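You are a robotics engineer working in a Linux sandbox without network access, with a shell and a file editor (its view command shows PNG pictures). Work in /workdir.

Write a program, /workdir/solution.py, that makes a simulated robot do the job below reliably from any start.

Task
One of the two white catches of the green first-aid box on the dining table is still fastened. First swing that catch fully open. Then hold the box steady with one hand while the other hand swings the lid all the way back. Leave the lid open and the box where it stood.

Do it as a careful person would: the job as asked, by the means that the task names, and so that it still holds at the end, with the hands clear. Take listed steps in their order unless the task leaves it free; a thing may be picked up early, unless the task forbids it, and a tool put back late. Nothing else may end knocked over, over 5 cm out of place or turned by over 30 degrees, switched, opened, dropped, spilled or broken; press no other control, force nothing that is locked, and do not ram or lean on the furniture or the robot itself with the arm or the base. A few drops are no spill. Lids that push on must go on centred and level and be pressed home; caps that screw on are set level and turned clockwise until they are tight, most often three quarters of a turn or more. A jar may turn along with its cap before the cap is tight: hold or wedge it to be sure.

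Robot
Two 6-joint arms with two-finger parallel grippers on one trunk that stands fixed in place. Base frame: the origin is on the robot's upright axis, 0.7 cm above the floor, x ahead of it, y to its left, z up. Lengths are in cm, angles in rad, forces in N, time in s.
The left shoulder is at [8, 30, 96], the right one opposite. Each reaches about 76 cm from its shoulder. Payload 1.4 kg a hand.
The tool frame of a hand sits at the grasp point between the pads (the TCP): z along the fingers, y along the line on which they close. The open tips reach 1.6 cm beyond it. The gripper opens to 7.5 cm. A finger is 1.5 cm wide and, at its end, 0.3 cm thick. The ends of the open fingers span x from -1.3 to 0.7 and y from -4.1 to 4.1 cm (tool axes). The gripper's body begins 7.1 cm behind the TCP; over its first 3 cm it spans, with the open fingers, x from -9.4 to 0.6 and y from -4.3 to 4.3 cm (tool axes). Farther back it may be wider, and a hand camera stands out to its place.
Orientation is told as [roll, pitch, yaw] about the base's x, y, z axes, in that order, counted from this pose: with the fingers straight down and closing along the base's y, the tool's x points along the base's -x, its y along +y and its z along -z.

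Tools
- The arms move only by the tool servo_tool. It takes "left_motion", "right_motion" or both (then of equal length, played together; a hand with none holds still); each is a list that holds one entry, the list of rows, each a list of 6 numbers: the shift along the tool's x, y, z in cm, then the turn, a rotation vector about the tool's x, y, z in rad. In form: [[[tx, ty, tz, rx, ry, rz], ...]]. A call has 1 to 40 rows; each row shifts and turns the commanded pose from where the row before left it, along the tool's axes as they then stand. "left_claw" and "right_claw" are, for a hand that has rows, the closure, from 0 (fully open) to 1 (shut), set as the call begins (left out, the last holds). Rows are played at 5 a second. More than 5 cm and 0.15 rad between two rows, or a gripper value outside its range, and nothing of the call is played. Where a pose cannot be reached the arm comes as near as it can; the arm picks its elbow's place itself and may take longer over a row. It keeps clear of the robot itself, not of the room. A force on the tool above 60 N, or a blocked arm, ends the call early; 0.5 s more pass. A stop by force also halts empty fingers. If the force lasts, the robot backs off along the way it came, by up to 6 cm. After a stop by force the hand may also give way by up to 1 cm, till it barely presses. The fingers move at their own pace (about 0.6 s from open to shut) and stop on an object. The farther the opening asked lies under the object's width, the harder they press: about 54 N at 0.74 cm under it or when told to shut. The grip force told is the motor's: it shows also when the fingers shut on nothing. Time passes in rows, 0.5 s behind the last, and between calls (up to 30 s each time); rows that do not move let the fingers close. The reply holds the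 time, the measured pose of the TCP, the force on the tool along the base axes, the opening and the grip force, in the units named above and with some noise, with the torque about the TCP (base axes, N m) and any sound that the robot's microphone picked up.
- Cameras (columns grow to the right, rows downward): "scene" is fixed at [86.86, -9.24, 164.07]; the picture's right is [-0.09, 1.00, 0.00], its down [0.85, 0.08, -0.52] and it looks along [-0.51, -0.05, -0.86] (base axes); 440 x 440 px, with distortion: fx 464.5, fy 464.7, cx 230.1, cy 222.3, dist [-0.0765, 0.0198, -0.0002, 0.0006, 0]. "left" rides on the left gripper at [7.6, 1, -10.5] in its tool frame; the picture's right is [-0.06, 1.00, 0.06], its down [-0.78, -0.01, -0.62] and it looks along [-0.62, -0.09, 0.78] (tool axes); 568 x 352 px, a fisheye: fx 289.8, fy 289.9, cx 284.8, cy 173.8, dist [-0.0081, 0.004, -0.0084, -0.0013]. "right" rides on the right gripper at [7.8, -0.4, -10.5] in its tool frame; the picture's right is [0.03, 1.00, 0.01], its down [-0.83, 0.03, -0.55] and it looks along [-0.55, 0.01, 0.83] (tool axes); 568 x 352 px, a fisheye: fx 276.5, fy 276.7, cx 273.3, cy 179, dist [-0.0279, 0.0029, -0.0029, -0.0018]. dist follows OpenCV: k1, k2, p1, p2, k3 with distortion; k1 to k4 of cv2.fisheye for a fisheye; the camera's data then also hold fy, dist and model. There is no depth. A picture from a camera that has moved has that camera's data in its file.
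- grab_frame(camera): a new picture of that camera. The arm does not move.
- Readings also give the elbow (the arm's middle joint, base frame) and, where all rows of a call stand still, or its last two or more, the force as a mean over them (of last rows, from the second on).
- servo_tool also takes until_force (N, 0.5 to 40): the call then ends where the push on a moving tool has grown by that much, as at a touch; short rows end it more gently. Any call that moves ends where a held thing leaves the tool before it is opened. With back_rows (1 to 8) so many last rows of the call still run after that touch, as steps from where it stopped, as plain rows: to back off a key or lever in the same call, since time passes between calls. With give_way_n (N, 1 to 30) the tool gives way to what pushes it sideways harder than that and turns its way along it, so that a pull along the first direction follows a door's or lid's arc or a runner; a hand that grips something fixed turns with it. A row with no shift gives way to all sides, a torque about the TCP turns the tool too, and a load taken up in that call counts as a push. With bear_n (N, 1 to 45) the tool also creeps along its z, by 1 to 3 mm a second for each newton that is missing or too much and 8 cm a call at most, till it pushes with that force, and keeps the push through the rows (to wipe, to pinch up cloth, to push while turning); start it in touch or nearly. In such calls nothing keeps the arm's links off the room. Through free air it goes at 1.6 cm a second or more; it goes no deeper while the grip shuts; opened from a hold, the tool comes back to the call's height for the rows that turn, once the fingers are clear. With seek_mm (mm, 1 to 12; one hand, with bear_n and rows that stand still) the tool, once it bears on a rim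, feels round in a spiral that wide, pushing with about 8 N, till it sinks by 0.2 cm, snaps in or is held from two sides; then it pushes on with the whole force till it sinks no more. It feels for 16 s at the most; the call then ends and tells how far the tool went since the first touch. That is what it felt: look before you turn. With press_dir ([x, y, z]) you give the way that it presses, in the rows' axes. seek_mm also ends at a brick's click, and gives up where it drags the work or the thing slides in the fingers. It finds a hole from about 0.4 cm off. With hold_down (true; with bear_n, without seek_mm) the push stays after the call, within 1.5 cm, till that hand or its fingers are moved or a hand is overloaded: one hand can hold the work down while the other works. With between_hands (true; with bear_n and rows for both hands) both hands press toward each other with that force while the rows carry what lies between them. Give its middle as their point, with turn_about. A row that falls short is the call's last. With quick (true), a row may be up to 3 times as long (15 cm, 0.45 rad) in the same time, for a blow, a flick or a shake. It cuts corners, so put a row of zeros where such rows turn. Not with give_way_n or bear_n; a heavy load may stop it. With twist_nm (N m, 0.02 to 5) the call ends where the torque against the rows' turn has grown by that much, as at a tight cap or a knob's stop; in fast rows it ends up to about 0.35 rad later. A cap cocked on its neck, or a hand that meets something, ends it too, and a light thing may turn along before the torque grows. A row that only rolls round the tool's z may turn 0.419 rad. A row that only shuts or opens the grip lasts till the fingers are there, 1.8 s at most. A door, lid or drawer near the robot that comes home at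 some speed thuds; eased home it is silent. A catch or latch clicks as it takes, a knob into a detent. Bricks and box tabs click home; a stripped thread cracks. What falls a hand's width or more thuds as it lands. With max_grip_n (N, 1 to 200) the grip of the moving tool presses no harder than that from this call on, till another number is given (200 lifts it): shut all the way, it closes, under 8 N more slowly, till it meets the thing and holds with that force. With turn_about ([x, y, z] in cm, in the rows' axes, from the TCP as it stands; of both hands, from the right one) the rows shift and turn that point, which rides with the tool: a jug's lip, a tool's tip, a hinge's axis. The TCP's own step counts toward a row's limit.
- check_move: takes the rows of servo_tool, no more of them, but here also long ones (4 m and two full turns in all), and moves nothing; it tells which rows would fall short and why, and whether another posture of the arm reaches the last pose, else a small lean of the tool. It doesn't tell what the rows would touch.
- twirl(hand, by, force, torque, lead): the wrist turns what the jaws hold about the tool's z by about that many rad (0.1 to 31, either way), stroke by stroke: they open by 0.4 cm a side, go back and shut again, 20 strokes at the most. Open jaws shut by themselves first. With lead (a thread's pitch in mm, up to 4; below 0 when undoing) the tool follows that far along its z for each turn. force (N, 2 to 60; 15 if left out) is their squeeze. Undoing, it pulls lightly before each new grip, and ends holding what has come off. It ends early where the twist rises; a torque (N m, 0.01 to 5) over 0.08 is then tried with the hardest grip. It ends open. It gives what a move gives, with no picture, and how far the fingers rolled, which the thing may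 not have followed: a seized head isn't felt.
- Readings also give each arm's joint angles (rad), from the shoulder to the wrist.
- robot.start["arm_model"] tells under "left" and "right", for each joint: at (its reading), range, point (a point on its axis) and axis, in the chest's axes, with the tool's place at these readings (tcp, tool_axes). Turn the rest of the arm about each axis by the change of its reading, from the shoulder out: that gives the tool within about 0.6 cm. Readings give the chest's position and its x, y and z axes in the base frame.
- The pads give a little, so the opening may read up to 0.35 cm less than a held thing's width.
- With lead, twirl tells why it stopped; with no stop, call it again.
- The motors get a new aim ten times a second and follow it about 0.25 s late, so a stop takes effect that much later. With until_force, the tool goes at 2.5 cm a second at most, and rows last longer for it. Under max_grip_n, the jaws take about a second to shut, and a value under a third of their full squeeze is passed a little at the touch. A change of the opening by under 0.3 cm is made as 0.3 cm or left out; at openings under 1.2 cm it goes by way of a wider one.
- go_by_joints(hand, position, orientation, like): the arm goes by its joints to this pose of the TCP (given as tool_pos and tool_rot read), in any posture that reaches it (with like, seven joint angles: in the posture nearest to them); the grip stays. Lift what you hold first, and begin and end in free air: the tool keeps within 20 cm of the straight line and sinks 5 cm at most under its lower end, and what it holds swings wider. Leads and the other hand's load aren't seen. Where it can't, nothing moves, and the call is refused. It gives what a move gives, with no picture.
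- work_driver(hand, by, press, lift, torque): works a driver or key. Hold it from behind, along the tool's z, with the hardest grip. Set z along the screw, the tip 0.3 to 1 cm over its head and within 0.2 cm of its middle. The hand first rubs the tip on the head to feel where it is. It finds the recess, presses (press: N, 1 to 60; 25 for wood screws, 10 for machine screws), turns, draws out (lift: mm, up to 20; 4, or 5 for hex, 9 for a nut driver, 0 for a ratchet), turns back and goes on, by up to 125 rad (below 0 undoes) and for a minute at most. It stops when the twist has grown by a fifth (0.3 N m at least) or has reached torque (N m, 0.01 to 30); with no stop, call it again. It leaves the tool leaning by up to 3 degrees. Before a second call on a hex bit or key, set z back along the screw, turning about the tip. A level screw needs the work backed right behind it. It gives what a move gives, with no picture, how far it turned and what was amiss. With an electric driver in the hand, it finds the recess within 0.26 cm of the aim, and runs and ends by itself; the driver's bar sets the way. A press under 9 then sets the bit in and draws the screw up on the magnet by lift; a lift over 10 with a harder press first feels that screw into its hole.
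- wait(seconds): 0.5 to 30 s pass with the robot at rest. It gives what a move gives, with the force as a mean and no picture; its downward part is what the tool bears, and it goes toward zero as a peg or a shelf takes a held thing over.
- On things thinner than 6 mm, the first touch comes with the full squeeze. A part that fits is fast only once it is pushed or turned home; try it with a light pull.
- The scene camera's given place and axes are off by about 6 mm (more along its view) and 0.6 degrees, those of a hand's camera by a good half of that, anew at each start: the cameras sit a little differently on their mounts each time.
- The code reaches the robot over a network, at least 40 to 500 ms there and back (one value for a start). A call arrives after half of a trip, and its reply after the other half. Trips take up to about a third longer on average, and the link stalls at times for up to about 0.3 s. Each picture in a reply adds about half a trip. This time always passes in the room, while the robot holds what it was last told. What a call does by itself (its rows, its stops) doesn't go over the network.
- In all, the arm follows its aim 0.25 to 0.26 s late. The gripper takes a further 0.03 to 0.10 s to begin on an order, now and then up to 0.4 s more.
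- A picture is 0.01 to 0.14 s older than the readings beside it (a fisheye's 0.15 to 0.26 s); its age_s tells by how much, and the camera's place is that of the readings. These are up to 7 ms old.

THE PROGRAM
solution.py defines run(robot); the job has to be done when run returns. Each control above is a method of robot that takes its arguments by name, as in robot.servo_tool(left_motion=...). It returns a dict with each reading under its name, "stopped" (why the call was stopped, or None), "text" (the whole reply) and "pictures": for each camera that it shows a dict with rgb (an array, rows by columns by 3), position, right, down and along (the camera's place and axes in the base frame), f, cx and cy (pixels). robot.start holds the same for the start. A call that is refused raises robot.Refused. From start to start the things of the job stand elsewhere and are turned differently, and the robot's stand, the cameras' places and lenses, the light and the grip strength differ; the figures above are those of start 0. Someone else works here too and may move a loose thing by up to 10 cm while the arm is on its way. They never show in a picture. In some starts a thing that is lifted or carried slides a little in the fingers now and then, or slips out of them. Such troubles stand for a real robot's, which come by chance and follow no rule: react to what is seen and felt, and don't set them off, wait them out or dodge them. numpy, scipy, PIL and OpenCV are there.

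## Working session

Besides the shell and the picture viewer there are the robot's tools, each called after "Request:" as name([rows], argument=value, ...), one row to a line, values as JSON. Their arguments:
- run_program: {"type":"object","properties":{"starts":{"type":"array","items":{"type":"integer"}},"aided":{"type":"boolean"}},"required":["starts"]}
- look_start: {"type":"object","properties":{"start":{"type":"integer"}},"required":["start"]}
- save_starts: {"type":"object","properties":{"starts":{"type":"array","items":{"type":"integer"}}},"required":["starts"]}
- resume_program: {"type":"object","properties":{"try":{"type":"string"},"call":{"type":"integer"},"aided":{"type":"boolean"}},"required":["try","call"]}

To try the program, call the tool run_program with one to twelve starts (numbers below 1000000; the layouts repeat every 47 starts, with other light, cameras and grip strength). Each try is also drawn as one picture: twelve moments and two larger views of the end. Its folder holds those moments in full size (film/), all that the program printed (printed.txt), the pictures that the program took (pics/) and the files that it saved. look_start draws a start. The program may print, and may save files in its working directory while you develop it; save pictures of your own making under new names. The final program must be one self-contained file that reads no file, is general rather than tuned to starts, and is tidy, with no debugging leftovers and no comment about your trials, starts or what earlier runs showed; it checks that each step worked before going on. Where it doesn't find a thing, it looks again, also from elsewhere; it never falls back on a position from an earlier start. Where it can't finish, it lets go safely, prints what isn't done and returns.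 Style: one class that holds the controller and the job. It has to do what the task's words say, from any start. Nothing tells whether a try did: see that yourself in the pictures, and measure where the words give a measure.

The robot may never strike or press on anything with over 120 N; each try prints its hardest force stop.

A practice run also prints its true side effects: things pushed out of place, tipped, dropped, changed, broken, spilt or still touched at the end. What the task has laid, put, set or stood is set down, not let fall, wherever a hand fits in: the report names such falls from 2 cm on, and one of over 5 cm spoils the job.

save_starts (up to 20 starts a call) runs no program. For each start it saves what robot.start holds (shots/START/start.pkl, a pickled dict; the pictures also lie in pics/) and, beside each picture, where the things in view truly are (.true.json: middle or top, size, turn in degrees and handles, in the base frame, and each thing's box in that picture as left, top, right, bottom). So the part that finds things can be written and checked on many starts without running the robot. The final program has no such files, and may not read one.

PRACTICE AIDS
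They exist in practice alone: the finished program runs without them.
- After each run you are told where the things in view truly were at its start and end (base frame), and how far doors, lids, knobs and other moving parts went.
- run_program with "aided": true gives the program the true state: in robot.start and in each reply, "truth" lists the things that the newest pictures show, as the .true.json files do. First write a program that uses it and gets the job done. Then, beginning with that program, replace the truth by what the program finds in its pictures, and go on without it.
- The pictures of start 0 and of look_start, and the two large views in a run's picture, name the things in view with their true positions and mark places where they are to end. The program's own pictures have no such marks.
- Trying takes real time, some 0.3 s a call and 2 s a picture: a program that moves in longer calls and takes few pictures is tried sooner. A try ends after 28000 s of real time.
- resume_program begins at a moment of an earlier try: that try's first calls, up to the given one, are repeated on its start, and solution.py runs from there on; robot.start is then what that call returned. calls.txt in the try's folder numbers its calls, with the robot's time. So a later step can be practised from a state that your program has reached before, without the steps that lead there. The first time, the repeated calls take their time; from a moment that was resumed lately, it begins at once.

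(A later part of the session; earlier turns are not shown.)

```bash
cd /workdir && wc -l src/*.py && cat src/a_geom.py src/b_vision.py
```

```text
  184 src/a_geom.py
  298 src/b_vision.py
  306 src/c_plan.py
  505 src/d_job.py
 1293 total
"""Open the green first-aid box: unfasten its catch, then hold the box and swing the lid back.

Lengths are in cm, angles in rad, forces in N. The box frame has its origin on the table under
the middle of the box, u along its length, v toward its hinge and z up.
"""
import contextlib
import itertools
from collections import namedtuple

import cv2
import numpy as np
from numpy.linalg import inv, norm
from scipy.spatial.distance import cdist
from scipy.spatial.transform import Rotation

HANDS = ("left", "right")
SIDE = {"left": 1, "right": -1}
DEG = np.pi / 180
X_AXIS, Y_AXIS, Z_AXIS = np.eye(3)

# The arms, by their six moving joints.
JOINT_LOW = np.array([-2.58, -1.536, 0.242, -1.536, 0.035, -2.06])
JOINT_HIGH = np.array([3.02, 2.06, 3.05, 1.536, 3.107, 2.06])
JOINT_STIFFNESS = np.array([80.0, 80, 80, 10, 10, 10])  # N m / rad
UPPER_ARM, FOREARM, WRIST_LINK, ELBOW_OFFSET = 26.4, 25.22, 7.39, 0.242
SHOULDER = np.array([6.0, 30, 96])
JOINT_FRICTION = np.array([3, 10, 9, 6, 5, 5]) / 1000  # how far the aims run ahead of moving joints, at least
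FREE_LEAD = np.array([9, 32, 24, 22, 14, 14]) / 1000  # how far they may run ahead in free air,
LOADED_LEAD = np.array([12, 45, 40, 65, 65, 30]) / 1000  # with the lid in hand,
MOST_STRAIN = 0.32  # and when pressing
MOST_SPAN = 50.9  # from the shoulder to the end of the forearm
WRIST = np.array([-4.4, 0, -16.65])  # in the tool frame
TIP = np.array([0.1, 0, 1.6])
FULL_OPENING = 7.5
# A finger is straight on the camera's side and flares on the other: z, x of that edge, thickness.
FINGER = np.array([(-7.2, -9.4, 2.9), (-5.7, -7, 2.8), (-3.5, -4.5, 1.8), (-2.5, -3.4, 1.39), (-1.5, -2.68, 0.96),
                   (-0.5, -2.08, 0.69), (0.5, -1.39, 0.52), (1.3, -0.62, 0.38), (1.6, -0.3, 0.3)])
FINGER_FRONT, FINGER_FLARE = 0.65, 38 * DEG

# The box. Its state is three angles: left catch, right catch, lid.
HALF_LENGTH, HALF_DEPTH, RIM, LID_TOP = 12.5, 8.5, 7.0, 8.4
HINGE = np.array([0, 8.7, 7.2])
CATCH_U = (-8.0, 8.0)
CAP_BACK = -8.0  # v of the edge with which a fastened catch overlaps the lid
TAB_WIDTH, TAB_LENGTH, TAB_HEIGHT = 4.0, 1.5, 7.7
CATCH_OPEN, LID_OPEN = 90 * DEG, 100 * DEG
LID = 2
GREEN, WHITE = 1, 2


# ---------------------------------------------------------------- geometry

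def unit(v):
    v = np.asarray(v, float)
    return v / norm(v, axis=-1, keepdims=True)


def turn(axis, angle=1.0):
    """Rotation matrices about an axis, for one angle or for an array of them."""
    vec = np.asarray(axis, float) * np.asarray(angle, float)[..., None]
    return Rotation.from_rotvec(vec.reshape(-1, 3)).as_matrix().reshape(vec.shape + (3,))


def rotvec(R):
    return Rotation.from_matrix(R).as_rotvec()


def pose(R=np.eye(3), p=(0, 0, 0)):
    p = np.asarray(p, float)
    T = np.zeros(np.broadcast_shapes(R.shape[:-2], p.shape[:-1]) + (4, 4))
    T[..., :3, :3], T[..., :3, 3], T[..., 3, 3] = R, p, 1
    return T


def place(R, target, point=TIP):
    """The tool pose of orientation R that puts a point of the tool on the target."""
    return pose(R, target - (R @ np.asarray(point, float)[..., None])[..., 0])


def shifted(T, shift):
    return pose(p=shift) @ T


def backed(T, distance):
    return T @ pose(p=[0, 0, -distance])


def apply(T, points):
    points = np.asarray(points, float)
    if points.ndim == 1:
        return T[..., :3, :3] @ points + T[..., :3, 3]
    return points @ np.swapaxes(T[..., :3, :3], -1, -2) + T[..., None, :3, 3]


def vectors(*columns):
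    return np.stack(np.broadcast_arrays(*columns), -1).astype(float)


def grid(*axes):
    return [a.ravel() for a in np.meshgrid(*axes, indexing="ij")]


def lid_frame(angle):
    return place(turn(-X_AXIS, angle), HINGE, HINGE)


def arc_angle(point):
    """The angle at which a point of the box frame stands about the lid's hinge."""
    return np.arctan2(point[2] - HINGE[2], HINGE[1] - point[1])


def catch_frame(angle):
    pivot = np.array([0, -8.93, 4.7])
    return place(turn(X_AXIS, angle), pivot, pivot)


# ---------------------------------------------------------------- the arm

def inverse_kinematics(hand, T):
    """Joint angles for tool poses, and how far each pose stretches the arm."""
    s = SIDE[hand]
    x, z = T[..., :3, 0], T[..., :3, 2]
    wrist = apply(T, WRIST) - SHOULDER * [1, s, 1]
    heading = np.arctan2(wrist[..., 1], wrist[..., 0])
    ahead = vectors(np.cos(heading), np.sin(heading), 0)
    aside = np.arcsin(np.clip((z * np.cross(Z_AXIS, ahead)).sum(-1), -1, 1))
    dip = np.arctan2(-z[..., 2], (z * ahead).sum(-1))
    out = norm(wrist[..., :2], axis=-1) - 2 - WRIST_LINK * np.cos(dip)
    height = wrist[..., 2] + WRIST_LINK * np.sin(dip)
    span = np.hypot(out, height)
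    a, b = UPPER_ARM, FOREARM
    rise = np.arctan2(height, out) + np.arccos(np.clip((a * a + span ** 2 - b * b) / (2 * a * span), -1, 1))
    elbow = ELBOW_OFFSET + np.arccos(np.clip((span ** 2 - a * a - b * b) / (2 * a * b), -1, 1))
    under = -ahead * np.sin(dip)[..., None] - Z_AXIS * np.cos(dip)[..., None]
    roll = np.arctan2((np.cross(under, x) * z).sum(-1), (under * x).sum(-1))
    return vectors(-s * heading, np.pi / 2 - rise, elbow, dip + rise - elbow, np.pi / 2 + s * aside, -s * roll), span


def forward_kinematics(hand, q):
    """The tool pose, and a point and the direction of each joint's axis."""
    s = SIDE[hand]
    q = np.moveaxis(np.asarray(q, float), -1, 0)[..., None]
    ahead = X_AXIS * np.cos(q[0]) - s * Y_AXIS * np.sin(q[0])
    across = np.cross(Z_AXIS, ahead)

    def raised(angle):
        return ahead * np.cos(angle) + Z_AXIS * np.sin(angle)

    rise, aside, roll = np.pi / 2 - q[1], s * (q[4] - np.pi / 2), -s * q[5]
    dip = q[3] + q[2] - rise
    base = SHOULDER * [1, s, 1] + 0 * ahead
    shoulder = base + 2 * ahead
    elbow = shoulder + UPPER_ARM * raised(rise)
    knuckle = elbow + FOREARM * raised(rise - q[2] + ELBOW_OFFSET)
    wrist = knuckle + WRIST_LINK * raised(-dip)
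    under = raised(-dip - np.pi / 2)
    z = raised(-dip) * np.cos(aside) + across * np.sin(aside)
    x = under * np.cos(roll) + np.cross(z, under) * np.sin(roll)
    points = np.stack([base, shoulder, elbow, knuckle, wrist, wrist], -2)
    axes = np.stack([0 * ahead - s * Z_AXIS, across, across, across, -s * under, -s * z], -2)
    return place(np.stack([x, np.cross(z, x), z], -1), wrist, WRIST), points, axes


def within_reach(hand, T):
    """Tool poses, pointed farther outward about their fingertips where they would overstretch the arm."""
    tip = apply(T, TIP)
    axis = unit(np.cross(tip - apply(T, WRIST), tip - SHOULDER * [1, SIDE[hand], 1]))
    for _ in range(8):
        excess = np.clip(inverse_kinematics(hand, T)[1] - MOST_SPAN, 0, 1)
        T = place(turn(axis, excess / 25) @ T[..., :3, :3], tip)
    return T


def tip_levers(hand, q):
    """How each joint shifts the fingertips, in cm / rad."""
    T, points, axes = forward_kinematics(hand, q)
    return np.cross(axes, apply(T, TIP)[..., None, :] - points)


def joint_torques(hand, q, force):
    """The joint torques (N m) with which the fingertips exert a force."""
    return tip_levers(hand, q) @ force / 100


# ---------------------------------------------------------------- cameras

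def camera_pose(picture):
    U, _, V = np.linalg.svd(np.c_[picture["right"], picture["down"], picture["along"]])
    return pose(U @ V, picture["position"])


def project(picture, points):
    """The pixels of points that are given in the camera's frame."""
    k = picture["dist"]
    radius = norm(points[..., :2], axis=-1) + 1e-9
    angle = np.arctan2(radius, points[..., 2])
    if picture.get("model") == "fisheye":
        spread = angle * np.polyval([*k[3::-1], 1], np.minimum(angle, 1.25) ** 2)
    else:
        slope = np.tan(np.minimum(angle, 1.2))
        spread = slope * np.polyval([k[1], k[0], 1], np.minimum(slope, 1) ** 2)
    return [picture["cx"], picture["cy"]] + (spread / radius)[..., None] * points[..., :2] * [picture["f"], picture["fy"]]


def sample(image, pixels):
    return cv2.remap(image, pixels.astype(np.float32), None, cv2.INTER_LINEAR, borderMode=cv2.BORDER_REPLICATE)


def colour_maps(picture):
    """The smoothed picture, how green it is and how white."""
    rgb = cv2.GaussianBlur(picture["rgb"].astype(np.float32), (0, 0), 0.7)
    r, g, b = cv2.split(rgb)
    green = np.minimum(g - r, 2.5 * (g - b)) / (g + r + 20)
    return rgb, np.clip((green - 0.03) / 0.14, 0, 1), rgb.min(2) / 120


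def finger_sections(opening, depths):
    """The corners of both fingers at these z of the tool frame: [finger, depth, corner, xyz]."""
    back, thickness = (np.interp(depths, FINGER[:, 0], FINGER[:, i]) for i in (1, 2))
    corners = [vectors(x, opening / 2 + y, depths) for x in (FINGER_FRONT, back) for y in (0, thickness)]
    return np.stack(corners, 1) * np.array([[1, 1, 1], [1, -1, 1]])[:, None, None]


def camera_mount(picture, mount):
    """A hand camera's pose in the tool frame, corrected by where it sees the wide-open fingers."""
    image = np.log(cv2.GaussianBlur(picture["rgb"].astype(np.float32), (0, 0), 0.9) + 20)
    image = 3 * image - 2 * image.mean(2, keepdims=True)
    dx, dy = cv2.Sobel(image, -1, 1, 0) / 8, cv2.Sobel(image, -1, 0, 1) / 8
    edges = [vectors(FINGER_FRONT, s * np.linspace(3.78, 3.92, 4), 1.58) for s in (-1, 1)]
    for finger in finger_sections(FULL_OPENING, np.linspace(1.3, -3.5, 25)):
        edges += [finger[:, 1], finger[:15, 2]]
    points, along = np.vstack(edges), np.vstack([np.gradient(edge, axis=0) for edge in edges])

    def pixels(points):
        return project(picture, apply(inv(mount), points))

    tangent = unit(pixels(points + 0.1 * along) - pixels(points))
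    shift = np.zeros(3)
    for step in (0.1, 0.02):
        shifts = shift + step * vectors(*grid(*[np.arange(-10, 11)] * 3))
        at = pixels(points - shifts[:, None])
        contrast = norm(sample(dx, at) * tangent[:, 1:] - sample(dy, at) * tangent[:, :1], axis=2)
        shift = shifts[(contrast / (contrast + 0.1)).mean(1).argmax()]
    return shifted(mount, shift)


# ---------------------------------------------------------------- seeing the box

# Its blocks: the angle of the state that moves it (3: none), colour, edge radius, low and high corner.
BLOCKS = [(3, GREEN, 1.2, (-12.48, -8.46, 0.28), (12.48, 8.46, 7)),
          (LID, GREEN, 0.5, (-12.48, -8.47, 7), (12.48, 8.47, 8.37)),
          (LID, GREEN, 0.15, (-2, -10, 7.4), (2, -8.4, 7.97)),
          (LID, WHITE, 0, (-3.52, -1.13, 8.37), (3.52, 1.13, 8.39)),
          (LID, WHITE, 0, (-1.13, -3.52, 8.37), (1.13, 3.52, 8.39)),
          *[(i, WHITE, 0.03, (u - 1.4, -9.13, 4.62), (u + 1.4, -8.71, 8.61)) for i, u in enumerate(CATCH_U)],
          *[(i, WHITE, 0.06, (u - 1.41, -10.01, 8.51), (u + 1.41, -8.02, 9.01)) for i, u in enumerate(CATCH_U)]]
BLOCK_JOINT, BLOCK_COLOUR, BLOCK_RADIUS, BLOCK_LOW, BLOCK_HIGH = map(np.array, zip(*BLOCKS))
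# How far a camera may be off against the box, along and about u, v, z: the scene's, a hand's after a long way
# and after a short one.
SCENE_DOUBT, HAND_DOUBT, NEAR_DOUBT = (2, 2, 2, 0.01, 0.01, 0.1), (2, 2, 2, 0.1, 0.1, 0.1), (1, 1, 0.4, 0.012, 0.012, 0.03)


def edge_marks():
    """Marks along the blocks' edges: block, point on the rounding's axis, its radius, direction, outward side."""
    marks = []
    for block, (_, _, radius, low, high) in enumerate(BLOCKS):
        middle, half = np.add(high, low) / 2, np.subtract(high, low) / 2
        for axis, a, b in itertools.product(range(3), (-1, 1), (-1, 1)):
            along, side = np.roll([1.0, 0, 0], axis), np.roll([0, a, b], axis)
            rounding = 0 if block == 0 and axis < 2 else radius
            count = round(2 * (half[axis] - radius) / (0.6 if block < 2 else 0.3))
            for i in range(count):
                point = middle + side * (half - rounding) + along * (half - radius) * ((2 * i + 1) / count - 1)
                marks.append((block, point, rounding, along, side))
    return map(np.array, zip(*marks))


MARK_BLOCK, MARK_POINT, MARK_RADIUS, MARK_ALONG, MARK_SIDE = edge_marks()


def block_frames(state):
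    return np.array([*catch_frame(state[:LID]), lid_frame(state[LID]), np.eye(4)])[BLOCK_JOINT]


def grazing_points(state, eye, marks):
    """Where sight lines from the eye graze the edges at these marks, their normals, and if they are outline."""
    T = block_frames(state)[MARK_BLOCK[marks]]
    R = T[:, :3, :3]
    normal = unit(np.cross(MARK_ALONG[marks], MARK_POINT[marks] - np.einsum("nji,nj->ni", R, eye - T[:, :3, 3])))
    normal *= np.sign((normal * MARK_SIDE[marks]).sum(1, keepdims=True))
    point = np.einsum("nij,nj->ni", R, MARK_POINT[marks] + MARK_RADIUS[marks, None] * normal) + T[:, :3, 3]
    return point, np.einsum("nij,nj->ni", R, normal), (normal * MARK_SIDE[marks]).min(1) > -1e-9


def sight_hits(state, eye, points):
    """At what share of the way from the eye to each point each block is met: [block, point]."""
    into = inv(block_frames(state))
    origin = apply(into, eye)[:, None]
    ray = apply(into, points) - origin + 1e-12
    inset = np.where(BLOCK_RADIUS < 1, 0.2 * BLOCK_RADIUS, 0)[:, None, None]
    a, b = (BLOCK_LOW[:, None] + inset - origin) / ray, (BLOCK_HIGH[:, None] - inset - origin) / ray
    enter, leave = np.minimum(a, b).max(2), np.maximum(a, b).min(2)
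    return np.where((enter < leave) & (enter > 0), enter, np.inf)


def visible_outline(view, C, state):
    """The marks at which camera C (box frame) should see a change of colour, with their pixels and normals."""
    eye = C[:3, 3]
    point, normal, shown = grazing_points(state, eye, slice(None))
    behind = []
    for offset in (-0.1, 0.08, 0.3):
        hits = sight_hits(state, eye, point + offset * normal)
        hits[MARK_BLOCK, np.arange(len(point))] = np.inf
        shown &= hits.min(0) > 0.995 if offset > 0 else hits[2:].min(0) > 0.98
        behind.append(np.where(np.isfinite(hits.min(0)), BLOCK_COLOUR[hits.argmin(0)], 0))
    colour = BLOCK_COLOUR[MARK_BLOCK]
    pixel, beside = project(view, apply(inv(C), [point, point + 0.01 * normal]))
    shown &= (behind[1] == behind[2]) & (behind[1] != colour) & (sample(view["hidden"], pixel[None])[0] == 0)
    green_side = (colour == GREEN).astype(int) - (behind[1] == GREEN)
    return np.flatnonzero(shown), pixel[shown], unit(beside - pixel)[shown], green_side[shown, None]


def find_edges(view, C, state, reach):
    """For each visible mark, the matching edge within reach pixels: marks, pixels, normals, weights, misses."""
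    marks, pixel, normal, green_side = visible_outline(view, C, state)
    if not len(marks):
        return marks, pixel, normal, np.zeros(0), np.zeros(0)
    steps = np.arange(-reach - 4, reach + 4.01, 0.5)
    line = pixel[:, None] + steps[:, None] * normal[:, None]
    rgb, green, white, hidden = (sample(image, line) for image in (*view["maps"], view["hidden"]))
    inside = np.where(green_side == 0, white, green_side * green)
    drop = np.zeros_like(inside)
    drop[:, 8:-8] = (inside[:, 5:-11] - inside[:, 11:-5]) * (hidden[:, 8:-8] == 0)
    rows, best = np.arange(len(marks)), 8 + (drop * np.exp(-0.5 * (steps / reach) ** 2))[:, 8:-8].argmax(1)
    window = rgb[rows[:, None], best[:, None] + np.arange(-6, 7)]
    change = window[:, -2:].mean(1) - window[:, :2].mean(1)
    slope = np.maximum(0, (np.diff(window, axis=1) * change[:, None]).sum(2)) ** 2 + 1e-9
    miss = steps[best] + slope @ (np.arange(12) - 5.5) / 2 / slope.sum(1)
    return marks, pixel + miss[:, None] * normal, normal, np.clip(2.5 * drop[rows, best] - 0.5, 0, 1), miss


def agreement(view, C, state):
    """The visible marks, and which of them lie on an edge of the picture."""
    marks, _, _, weight, miss = find_edges(view, C, state, 3)
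    return marks, (weight > 0.2) & (np.abs(miss) < 1.5)


def match(view, C, state):
    """The share of the expected outline that the picture shows; low where little of it is in view."""
    agrees = agreement(view, C, state)[1]
    return agrees.sum() / (len(agrees) + 10)


def fit(view, C, state, free=(), reach=12):
    """Fit the camera's pose in the box frame, and the free angles of the state, to the picture's edges."""
    free = list(free)
    pivot = apply(C, [0, 0, max(10, (RIM * Z_AXIS - C[:3, 3]) @ C[:3, 2])])
    prior = np.r_[view["doubt"], [0.5] * len(free)] ** -2.0

    def changed(x):
        angles = np.array(state, float)
        angles[free] += x[6:]
        return place(turn(x[3:6]), pivot + x[:3], pivot) @ C, angles

    x = np.zeros(len(prior))
    for width in [r for r in (45, 45, 30, 30, 20, 20, 12, 8, 5, 5, 3, 3) if r <= reach]:
        marks, edge, normal, weight, _ = find_edges(view, *changed(x), width)

        def misses(x):
            camera, angles = changed(x)
            points = grazing_points(angles, camera[:3, 3], marks)[0]
            return ((project(view, apply(inv(camera), points)) - edge) * normal).sum(1)

        miss = misses(x)
        J = np.array([(misses(x + 1e-4 * e) - miss) / 1e-4 for e in np.eye(len(x))]).T
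        step = np.zeros_like(x)
        for _ in range(5):
            w = weight / (1 + (4 * (miss + J @ step) / width) ** 2) / (0.8 * width) ** 2
            step = -np.linalg.solve(J.T @ (J * w[:, None]) + np.diag(prior), J.T @ (w * miss) + prior * x)
        x = x + step
    return changed(x)


def find_hand_camera(view, G, mount, state):
    """The pose of the camera of a hand that is read to be at G; its wrist may sag or be twisted against that."""
    C, angles = fit(view, G @ mount, state, reach=20)
    best = match(view, C, angles) + 0.1, C, angles
    for twist in sorted(vectors(*grid(*[[0, -0.11, 0.11]] * 3)), key=norm):
        if best[0] > 0.8:
            break
        C, angles = fit(dict(view, doubt=HAND_DOUBT), G @ place(turn(twist), WRIST, WRIST) @ mount, state, reach=45)
        best = max(best, (match(view, C, angles), C, angles), key=lambda found: found[0])
    return best[1:]


def scan_catch(view, C, state, catch):
    """Try a catch at angles over its whole range: these, and the picture's evidence for each."""
    angles, evidence = np.linspace(0, CATCH_OPEN, 16), []
    for angle in angles:
        marks, _, _, weight, miss = find_edges(view, C, np.where(np.arange(3) == catch, angle, state), 5)
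        support = np.minimum(2 * weight, 1) * np.exp(-0.5 * (miss / view["slack"]) ** 2) - 0.4
        evidence.append(support[BLOCK_JOINT[MARK_BLOCK[marks]] == catch].sum())
    return angles, np.array(evidence)


def lid_candidates(view):
    """Box poses at which a view from above shows a green oblong with a white cross, at table height."""
    cell, table = 0.5, 75.0
    xs, ys = np.arange(10, 100, cell), np.arange(-60, 60, cell)
    plane = vectors(xs[:, None], ys, table + LID_TOP)
    pixels = project(view, apply(inv(camera_pose(view)), plane))
    green = (sample(view["maps"][1], pixels) - 0.4) * (sample(view["hidden"], pixels) == 0)
    x, y = np.mgrid[-44:45, -44:45] * cell
    yaws, scores = np.arange(0, 180, 5) * DEG, []
    for yaw in yaws:
        u, v = np.abs(x * np.cos(yaw) + y * np.sin(yaw)), np.abs(y * np.cos(yaw) - x * np.sin(yaw))
        beyond = np.maximum(u - HALF_LENGTH, v - HALF_DEPTH)
        cross = (np.minimum(u, v) < 1.1) & (np.maximum(u, v) < 3.5)
        scores.append(cv2.filter2D(green, -1, 1.6 * (beyond < 0) - 0.6 * (beyond < 4) - 6 * cross))
    best, yaw = np.max(scores, 0), yaws[np.argmax(scores, 0)]
    for _ in range(3):
        i, j = np.unravel_index(best.argmax(), best.shape)
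        best[max(i - 8, 0):i + 9, max(j - 8, 0):j + 9] = -np.inf
        yield [pose(turn(Z_AXIS, yaw[i, j] + half), [xs[i], ys[j], table]) for half in (0, np.pi)]


def find_shut_box(view):
    """The best match in a view from above for the box with its lid down: match, pose, state."""
    camera, best = camera_pose(view), (0, None, None)
    for both_ways in lid_candidates(view):
        for box in both_ways:
            state = np.zeros(3)
            C = fit(view, inv(box) @ camera, state)[0]
            for catch in range(LID):
                evidence = scan_catch(view, C, state, catch)[1]
                state[catch] = 0 if evidence[0] > max(evidence[-1], 0) else CATCH_OPEN
            C = fit(view, C, state, reach=5)[0]
            best = max(best, (match(view, C, state), upright(camera @ inv(C)), state), key=lambda found: found[0])
        if best[0] > 0.65:
            break
    return best


def follow_box(view, box, state):
    """The best match for a box that stands near a known pose, with its lid at any angle: match, pose, state."""
    camera, best = camera_pose(view), (-1,)
    for lid, reach in itertools.product((state[LID], *np.linspace(0, LID_OPEN, 11)), (12, 45)):
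        C, angles = fit(view, inv(box) @ camera, [*state[:LID], lid], [LID], reach)
        best = max(best, (match(view, C, angles), upright(camera @ inv(C)), angles), key=lambda found: found[0])
        if best[0] > 0.8:
            break
    quality, seen, angles = best
    sight = seen[:3, 3] - camera[:3, 3]
    return quality, shifted(seen, sight * (box[2, 3] - seen[2, 3]) / sight[2]), angles


def upright(box):
    return place(turn(Z_AXIS, np.arctan2(box[1, 0], box[0, 0])), apply(box, RIM * Z_AXIS), RIM * Z_AXIS)


def hidden_pixels(picture, own_hand, arms):
    """The pixels that tell nothing of the box: the border, the camera's own hand, the arms (camera frame)."""
    hidden = np.zeros(picture["rgb"].shape[:2], np.uint8)

    def cover(points):
        cv2.fillConvexPoly(hidden, cv2.convexHull(project(picture, points).astype(np.int32)), 1)

    if own_hand:
        mount, opening = own_hand
        for finger in finger_sections(opening, np.array([1.6, -2, -5.7, -7.2])):
            for i in range(3):
                cover(apply(inv(mount), finger[i:i + 2].reshape(-1, 3)))
        cover(apply(inv(mount), vectors(*grid([-9.4, 0.8], np.linspace(-6, 6, 7), [-6, -10]))))
        unlit = cv2.morphologyEx((picture["rgb"].max(2) < 8).astype(np.uint8), cv2.MORPH_OPEN, np.ones((9, 9)))
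        hidden = cv2.dilate(hidden | unlit, np.ones((17, 17)))
    for centres, radii in arms:
        for centre, radius in zip(centres, radii):
            if centre[2] > radius + 1:
                cover(centre + (radius + 1) * unit(vectors(*grid(*[[-1, -0.4, 0.4, 1]] * 3))))
    return np.pad(hidden[3:-3, 3:-3], 3, constant_values=1)
```

```bash
cd /workdir && cat src/c_plan.py
```

```text
# ---------------------------------------------------------------- planning

# Balls (x, y, z, radius) in the tool frame that cover the open fingers' roots, the gripper, the wrist and the camera.
HAND_BALLS = np.array(
    [(x, y, -4.5, 1.2) for x in (-0.5, -4.2) for y in (-2.6, 2.6)]
    + [(x, y, -8.6, 2) for x in (-1.2, -4.4, -7.6) for y in (-3, 3)]
    + [(-4.4, 0, -12, 4), (-4.4, 0, -16.6, 4.5), (2, 0, -11.5, 1.5), (5, 0, -11.5, 1.5), (8.6, 0, -11.4, 2.4)])
FINGER_BALLS, GRIPPER_BALLS = 4, 10
# Balls that cover the arm: the joint at which their link begins, how far along the link and out from it, radius.
LINK_BALLS = np.array([(3, 6.4, 6, 3.8), (2, 25, 0, 5), (2, 20, 1, 4.6), (2, 15, 2.4, 3.6), (2, 10, 3.5, 3.6),
                       (2, 4, 3.5, 7), (1, 26.4, 0, 5.6), (1, 20, 0, 5), (1, 13, 0, 5), (1, 5, 0, 6)])
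ARM_RADII = np.r_[HAND_BALLS[:, 3], LINK_BALLS[:, 3]]
FINGERTIPS = vectors(*grid([-1], [-3.5, 0, 3.5], [0.6, -2]))
CLUTTER_HEIGHT = 8.0  # room left under wrists and cameras for whatever else stands on the table
PRY_FORCES = -np.array([(0, 1, 15), (0, 4, 24), (0, 7, 36), (0, 11, 45)])
SQUEEZE, HOLDING_FORCE, SLIDING_FORCE = 12, 7, 10
BRACE_CREEP = 0.55  # how far a bracing hand presses on as the lid rises, in cm / rad
CATCH_STROKE = [(-8.7, 8.75), (-9.5, 8.5), (-10.4, 7.6), (-11.3, 6.7), (-11.8, 5.7), (-12, 4.7)]  # v, z of the tips
SWING_ANGLES = np.linspace(0, LID_OPEN, 11)
RIM_OPENING = 3.0
HANDY_PLACE = np.array([48.0, 0, 83])
UNFIT = 1000.0

# A grip on the lid's tab, in the shut lid's frame: the tool's orientation, how it turns against the lid over the
# swing, a spot at the tab, the point of the tool on that spot, and the opening. A fingertip that hooks under the
# tab slides so far on under the lid as that rises; a pinch does not slide.
Grip = namedtuple("Grip", "R spin spot pad opening slide cost")
# A hold on the box: shut fingertips against a wall with this outward normal, then, from the lid
# angle crack on, the fingers over that wall's rim with this opening.
Hold = namedtuple("Hold", "brace normal crack rim opening cost")


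def pick(options, index):
    return type(options)(*(field[index] for field in options))


def joined(*families):
    return type(families[0])(*map(np.concatenate, zip(*families)))


def cheapest(cost, most):
    return np.argsort(cost)[:min(most, (cost < UNFIT / 4).sum())]


def penalty(value, good, bad):
    """0 where a value is good, rising to 1 where it gets bad, and over UNFIT beyond that."""
    x = np.maximum((value - good) / (bad - good), 0)
    return np.where(x > 1, UNFIT * x, x * x)


def hover(G):
    return shifted(backed(G, 4), 2.5 * Z_AXIS)


def lookout(hand):
    """A tool pose from which the hand's camera overlooks the table in front of the robot."""
    return pose(turn(Z_AXIS, -0.6 * SIDE[hand]) @ turn(Y_AXIS, np.pi - 0.4), [30, 14 * SIDE[hand], 104])


def arm_balls(hand, T, q):
    _, joints, axes = forward_kinematics(hand, q)
    link = LINK_BALLS[:, 0].astype(int)
    along = unit(joints[..., link + 1, :] - joints[..., link, :])
    links = joints[..., link, :] + LINK_BALLS[:, 1:2] * along + LINK_BALLS[:, 2:3] * np.cross(along, axes[..., link, :])
    return np.concatenate([apply(T, HAND_BALLS[:, :3]), links], -2)


def lid_clearance(balls, angle, radii=ARM_RADII):
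    local = apply(lid_frame(-angle), balls) - (RIM + LID_TOP) / 2 * Z_AXIS
    gap = norm(np.maximum(np.abs(local) - [HALF_LENGTH, HALF_DEPTH, (LID_TOP - RIM) / 2], 0), axis=-1)
    return (gap - radii).min(-1)


def arm_clearance(balls, others, radii=ARM_RADII):
    gap = cdist(balls.reshape(-1, 3), others).reshape(*balls.shape[:-1], -1)
    return (gap - radii[:, None] - ARM_RADII).min((-1, -2))


def joint_margin(q):
    return np.minimum(q - JOINT_LOW, JOINT_HIGH - q).min(-1)


def rate(hand, box, G, lid=0.0):
    """How awkward tool poses G (box frame) are; also their joint angles and the balls of the arm."""
    q, span = inverse_kinematics(hand, box @ G)
    world = arm_balls(hand, box @ G, q)
    balls = apply(inv(box), world)
    cost = (3 * penalty(span, 45, 50.7) + 2 * penalty(joint_margin(q), 0.35, 0.1)
            + penalty((world[..., 0] - ARM_RADII)[..., :len(HAND_BALLS)].min(-1), 21, 15)
            + penalty((balls[..., 2] - ARM_RADII)[..., GRIPPER_BALLS:].min(-1), CLUTTER_HEIGHT + 3, CLUTTER_HEIGHT + 0.3)
            + penalty(lid_clearance(balls, lid), 2, 0.3))
    return cost, q, balls


def fingertip_corners(G):
    return apply(G, finger_sections(0, TIP[2:]).reshape(-1, 3))


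def plan_press(box, u, v):
    """The hand and the pose that set the shut fingertips on the lid, right behind a place on it.

    The fingers part toward the box's front, and the front one stands a little higher than the other.
    The rest of the hand keeps well above the lid, since it sinks under the press.
    """
    tilt, skew, lean, flip = grid(np.arange(14, 25, 2) * DEG, np.arange(-24, 25, 4) * DEG,
                                  np.arange(-44, 45, 2) * DEG, [0, np.pi])
    R = turn(Z_AXIS, skew) @ turn(-X_AXIS, tilt) @ turn(Y_AXIS, np.pi + lean) @ turn(Z_AXIS, flip)
    corners = fingertip_corners(pose(R))
    lowest = corners[np.arange(len(R)), corners[..., 2].argmin(1)]
    G = pose(R, vectors(u - lowest[:, 0], v - corners[..., 1].min(1), LID_TOP - lowest[:, 2]))
    camera_height = apply(G, HAND_BALLS[-1, :3])[:, 2] - HAND_BALLS[-1, 3] - LID_TOP
    plans = []
    for hand in HANDS:
        cost, q, _ = rate(hand, box, G)
        torque = joint_torques(hand, q, box[:3, :3] @ PRY_FORCES[2])
        cost += (0.3 * rate(hand, box, hover(G))[0] + 6 * penalty(np.abs(torque[:, 3:]).max(1), 1.5, 7)
                 + penalty(joint_margin(q + torque / JOINT_STIFFNESS), 0.25, 0.05)
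                 + penalty(np.abs(tilt - 16 * DEG), 0, 9 * DEG) + 2 * penalty(np.abs(skew), 0, 25 * DEG)
                 + penalty(np.abs(lean), 0, 51 * DEG) + penalty(camera_height, 4, 2.2))
        plans += [(cost[i], hand, G[i]) for i in cheapest(cost, 1)]
    return min(plans, key=lambda plan: plan[0])[1:] if plans else None


def plan_stroke(hand, box, G, catch):
    """Poses, turned as little from G as may be, that lead the shut fingertips down along a loose catch."""
    twist = vectors(*grid(np.arange(-15, 16, 5), np.arange(-15, 16, 5), np.arange(-50, 51, 10))) * DEG
    arcs = place((G[:3, :3] @ turn(twist))[:, None], vectors(CATCH_U[catch], *np.transpose(CATCH_STROKE)))
    cost, _, balls = rate(hand, box, arcs, LID_OPEN)
    _, v, z = np.moveaxis(finger_points(arcs[:, -1], 0), -1, 0)
    room = np.minimum(np.maximum(-HALF_DEPTH - v, z - LID_TOP).min(1),
                      lid_clearance(balls[:, -1, FINGER_BALLS:], 0, ARM_RADII[FINGER_BALLS:]) - 1)
    return arcs[(cost.max(1) + 8 * penalty(room, 0.8, -0.6) + 4 * (twist ** 2).sum(1)).argmin()]


def pinching_grips():
    """Grips across the tab's length, in which the tab can pivot between the pads as the lid swings.

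    The hand leans over the lid by an angle that goes from first to last (below 0: out in front of it),
    and along the box by slant; flip is 1 with the camera on the side of the lid's top, else -1.
    """
    ways = [(first, last, 0, flip) for flip, low, high in ((1, -160, 44), (-1, -195, 0))
            for first in range(-76, high + 1, 4) for last in range(first, low - 1, -10)]
    ways += [(first, last, slant, 1) for slant in (-24, -16, -8, 8, 16, 24)
             for first in range(0, 45, 4) for last in range(first, -17, -4)]
    first, last, slant, flip = (np.array(ways) * [DEG, DEG, DEG, 1]).T
    R = turn(-X_AXIS, first) @ turn(Y_AXIS, np.pi + slant) @ turn(Z_AXIS, flip * np.pi / 2)
    edge = np.clip(first + (flip < 0) * FINGER_FLARE, 0, 1)
    stand_off = np.maximum(1.05, (0.75 + 0.7 * np.sin(edge)) / np.cos(edge))
    depth = np.minimum(0.8, 0.95 - TAB_WIDTH / 2 * np.abs(np.sin(slant))) - 0.3 * np.sin(edge)
    cost = (4 * ((last - first) / LID_OPEN) ** 2 + 4 * np.abs(slant) + 4 * penalty(np.abs(slant), 8 * DEG, 25 * DEG)
            + 2 * penalty(edge, 15 * DEG, 46 * DEG))
    return Grip(R, vectors(first - last, 0, 0), vectors(0, -HALF_DEPTH - stand_off, TAB_HEIGHT),
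                vectors(0, 0, depth), np.full(len(R), TAB_WIDTH + 2.2), 0 * cost, cost)


def hooking_grips():
    """The lower of the open fingers lifts the tab; the hand comes from the front (bearing 0) or from a side."""
    flip, bearing, dip, bank, follow, swerve = grid(
        [-1, 1], np.arange(-50, 91, 10) * DEG, np.arange(30, 55, 8) * DEG, np.arange(-20, 21, 20) * DEG,
        np.arange(-20, 61, 20) * DEG, np.arange(-30, 31, 30) * DEG)
    R = turn(Z_AXIS, -flip * bearing) @ turn(-X_AXIS, np.pi / 2 + dip) @ turn(Z_AXIS, (1 + flip) * np.pi / 2 + bank)
    spin = rotvec(turn(X_AXIS, LID_OPEN) @ turn(Z_AXIS, swerve) @ turn(-X_AXIS, follow))
    tip = TIP + vectors(0, -flip * FULL_OPENING / 2, 0)
    edges = finger_sections(0, np.linspace(1.6, -3, 24))[0]
    finger = np.linspace(edges[:, :2], edges[:, 2:], 6).reshape(-1, 3) - TIP
    u, v, z = np.moveaxis(apply(pose(R), finger * vectors(1, -flip, 1)[:, None]), -1, 0)
    stand_off = v.max(1) + 0.25
    under_tab = (np.abs(u) < TAB_WIDTH / 2) & (v > stand_off[:, None] - TAB_LENGTH)
    drop = np.where(under_tab, z, 0).max(1)
    spot = vectors(0, -HALF_DEPTH - stand_off, TAB_HEIGHT - 0.8 - drop)
    slide = 0.2 + drop / np.sin(dip) * (norm(R[:, 1:, 2], axis=1) - R[:, 1, 2])
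    overlap = np.where(np.abs(u) < TAB_WIDTH / 2 - 0.5, v, -1).max(1) - stand_off + TAB_LENGTH
    slope = np.arccos(np.cos(dip) * np.cos(bank))
    cost = (follow ** 2 + swerve ** 2 + 3 * penalty(slope, 35 * DEG, 60 * DEG) + penalty(dip, 38 * DEG, 28 * DEG)
            + 2 * penalty(overlap, 1.25, 0.9) + bank ** 2)
    grips = Grip(R, spin, spot, tip, np.full(len(R), FULL_OPENING), slide, cost)
    upper_tip = (tip * [1, -1, 1])[:, None]
    room = [lid_clearance(apply(tab_pose(grips, 1.07 * angle), upper_tip), angle, 0) for angle in SWING_ANGLES]
    return grips._replace(cost=cost + penalty(np.min(room, axis=0), 3, 1.8))


def tab_spot(grip, angle):
    return grip.spot + vectors(0, np.clip(1.3 * (angle - 5 * DEG), 0, grip.slide), 0)


def tab_pose(grip, angle):
    """The tool pose (box frame) of a grip on the tab, with the lid at that angle."""
    return lid_frame(angle) @ place(turn(grip.spin, angle / LID_OPEN) @ grip.R, tab_spot(grip, angle), grip.pad)


def finger_points(G, opening):
    return apply(G, finger_sections(opening, np.linspace(1.6, -5.7, 20)).reshape(-1, 3))


def against_wall(G, normal):
    """Tool poses, shifted so that their shut fingers touch the walls with these outward normals."""
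    gap = (finger_points(G, 0) * normal[:, None]).sum(2).min(1) - np.abs(normal) @ [HALF_LENGTH, HALF_DEPTH, 0]
    return shifted(G, -gap[:, None] * normal)


def wall_holds(end, rim, opening, cost):
    """Holds with these poses on the rim of an end wall, each with its brace and the lid angle that it needs."""
    points = finger_points(rim, opening)
    elevation = np.arctan2(points[..., 2] + (0.8 if opening else 1.6) - RIM, HALF_DEPTH - points[..., 1])
    crack = np.where(np.abs(points[..., 0]) < HALF_LENGTH, elevation, 0).max(1)
    normal = vectors(end, 0, 0)
    brace = against_wall(shifted(rim, vectors(0, 0, RIM - 1.2 - apply(rim, TIP)[:, 2])), normal)
    return Hold(brace, normal, crack, rim, np.full(len(rim), opening), cost + 8 * penalty(crack, 8 * DEG, 52 * DEG))


def pinching_holds():
    """The fingers pinch the wall; the hand tilts outward, clear of the lid, and may lean along the wall."""
    end, v, tilt, lean, flip = grid([-1, 1], np.arange(-6, 5, 2), np.arange(41, 51, 3) * DEG,
                                    np.arange(-50, 51, 10) * DEG, [-1, 1])
    R = turn(Y_AXIS, end * tilt) @ turn(X_AXIS, np.pi + lean) @ turn(Z_AXIS, flip * np.pi / 2)
    rim = place(R, vectors(end * (HALF_LENGTH - 0.5), v, RIM - 0.6 - 0.55 * np.tan(tilt)))
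    return wall_holds(end, rim, RIM_OPENING, 3 * penalty(tilt, 35 * DEG, 52 * DEG) + (lean / (60 * DEG)) ** 2)


def pressing_holds():
    """The shut fingers lie across the wall's rim and press the box down on the table, where a pinch is out of reach."""
    end, v, tilt, lean, roll = grid([-1, 1], np.arange(-6, 5, 2), np.arange(35, 76, 10) * DEG,
                                    np.arange(-60, 61, 10) * DEG, np.arange(0, 360, 20) * DEG)
    R = turn(Y_AXIS, end * tilt) @ turn(X_AXIS, np.pi + lean) @ turn(Z_AXIS, roll)
    points = finger_points(place(R, np.zeros(3)), 0)
    outward = points[..., 0] * end[:, None]
    on_rim, beyond = (np.where(outward > distance, points[..., 2], 9).min(1) for distance in (0.8, 1.8))
    rim = place(R, vectors(end * (HALF_LENGTH - 1.0), v, RIM - on_rim))
    return wall_holds(end, rim, 0, 6 + 3 * penalty(np.abs(beyond - on_rim), 0.2, 0.7) + (lean / (60 * DEG)) ** 2)


def backing_holds():
    """The shut fingers stay against the back wall, which the swing pushes on them, where no end is within reach."""
    u, z, tilt, heading, roll = grid(np.arange(-9, 10, 3), [4, 4.3, 4.6], np.arange(50, 59, 2) * DEG,
                                     np.arange(-30, 31, 10) * DEG, [-np.pi, 0])
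    R = turn(Z_AXIS, heading) @ turn(X_AXIS, np.pi - tilt) @ turn(Z_AXIS, roll)
    normal = np.tile(Y_AXIS, (len(R), 1))
    brace = against_wall(place(R, vectors(u, HALF_DEPTH, z)), normal)
    cost = 16 + np.abs(u) / 3 + penalty(lid_clearance(finger_points(brace, 0), LID_OPEN, 0), 1.5, 0.5)
    return Hold(brace, normal, np.full(len(R), LID_OPEN), brace, 0 * u, cost)


def plan_swings(hand, box):
    """The best feasible grips for a hand to carry the tab through the lid's arc, and the arm's balls on it."""
    grips = joined(pinching_grips(), hooking_grips())
    grips = pick(grips, cheapest(grips.cost + rate(hand, box, tab_pose(grips, 0))[0], 2500))
    G = np.stack([tab_pose(grips, angle) for angle in SWING_ANGLES], 1)
    cost, q, balls = rate(hand, box, G, SWING_ANGLES)
    cost = (grips.cost + cost.max(1) + cost.mean(1) + penalty(np.abs(np.diff(q, axis=1)).max((1, 2)), 0.3, 0.7)
            + 0.3 * rate(hand, box, hover(G[:, 0]))[0] + 0.3 * rate(hand, box, backed(G[:, -1], 4), LID_OPEN)[0])
    keep = cheapest(cost, 300)
    return pick(grips._replace(cost=cost), keep), balls[keep]


def plan_holds(hand, box):
    """The best feasible holds for a hand, and the arm's balls in them."""
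    for holds in (pinching_holds(), pressing_holds(), backing_holds()):
        holds = pick(holds, cheapest(holds.cost + rate(hand, box, holds.rim)[0], 1500))
        cost, _, balls = rate(hand, box, holds.rim)
        swept = np.min([lid_clearance(balls, angle) for angle in SWING_ANGLES], axis=0)
        hover_cost, _, hover_balls = rate(hand, box, hover(holds.brace))
        cost += holds.cost + penalty(swept, 1.5, 0.2) + 0.3 * rate(hand, box, holds.brace)[0] + 0.3 * hover_cost
        for i in cheapest(cost, 80):
            yield pick(holds._replace(cost=cost), i), balls[i], hover_balls[i]


def plan_lid(box):
    """Which hand swings the lid with what grip, and how the other one holds the box."""
    plans = []
    for swinger, holder in itertools.permutations(HANDS):
        grips, swing_balls = plan_swings(swinger, box)
        for hold, hold_balls, hover_balls in plan_holds(holder, box) if len(swing_balls) else ():
            gap = np.c_[arm_clearance(swing_balls[:, ::2], hold_balls), arm_clearance(swing_balls[:, 0], hover_balls)]
            cost = hold.cost + grips.cost + 4 * penalty(gap.min(1), 8, 3.5)
            plans += [(cost[i], swinger, pick(grips, i), holder, hold) for i in cheapest(cost, 1)]
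    return min(plans, key=lambda plan: plan[0])[1:] if plans else None


def travel_shortfalls(hand, box, lid, q, other_balls):
    """By how much an arm at joint angles q comes too near the table, the lid, the trunk, the other arm, its limits."""
    T = forward_kinematics(hand, q)[0]
    arm = arm_balls(hand, T, q)
    balls, radii = np.concatenate([apply(T, FINGERTIPS), arm], -2), np.r_[np.ones(len(FINGERTIPS)), ARM_RADII]
    local = apply(inv(box), balls)
    return np.maximum(0, vectors(LID_TOP + 3 - (local[..., 2] - radii).min(-1), 4 - lid_clearance(local, lid, radii),
                                 15 - (arm[..., 0] - ARM_RADII)[..., :len(HAND_BALLS)].min(-1),
                                 5 - arm_clearance(balls, other_balls, radii), 20 * (0.15 - joint_margin(q))))


def plan_travel(hand, box, lid, start, goal, other_balls):
    """Tool poses (base frame) from start to goal, joint by joint, bent round what is in the way; None if that fails."""
    first, last = inverse_kinematics(hand, within_reach(hand, np.array([start, goal])))[0]
    share = np.linspace(0, 1, 33)[:, None]
    share -= 0.08 * np.sin(2 * np.pi * share)
    waves = np.sin(np.pi * share * [1, 2, 3, 4]) / [1, 2, 4, 6]
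    low = np.where(np.arange(6) == 2, min(first[2], last[2], 0.6), JOINT_LOW)
    path, random = first + share * (last - first), np.random.default_rng(0)
    unavoidable = np.c_[1 - share, share] ** 8 @ travel_shortfalls(hand, box, lid, path[[0, -1]], other_balls)
    for spread in 0.5 * 0.8 ** np.arange(14):
        bends = np.r_[np.zeros((1, 4, 6)), random.normal(0, spread, (100, 4, 6))]
        paths = np.clip(path + waves @ bends, low, JOINT_HIGH)
        shortfalls = np.maximum(travel_shortfalls(hand, box, lid, paths, other_balls) - unavoidable, 0)
        best = ((shortfalls ** 2).sum((1, 2)) + 30 * (np.diff(paths, axis=1) ** 2).sum((1, 2))).argmin()
        path, shortfall = paths[best], shortfalls[best]
    if shortfall.max() < 1.5:
        return forward_kinematics(hand, path[1:])[0]
```

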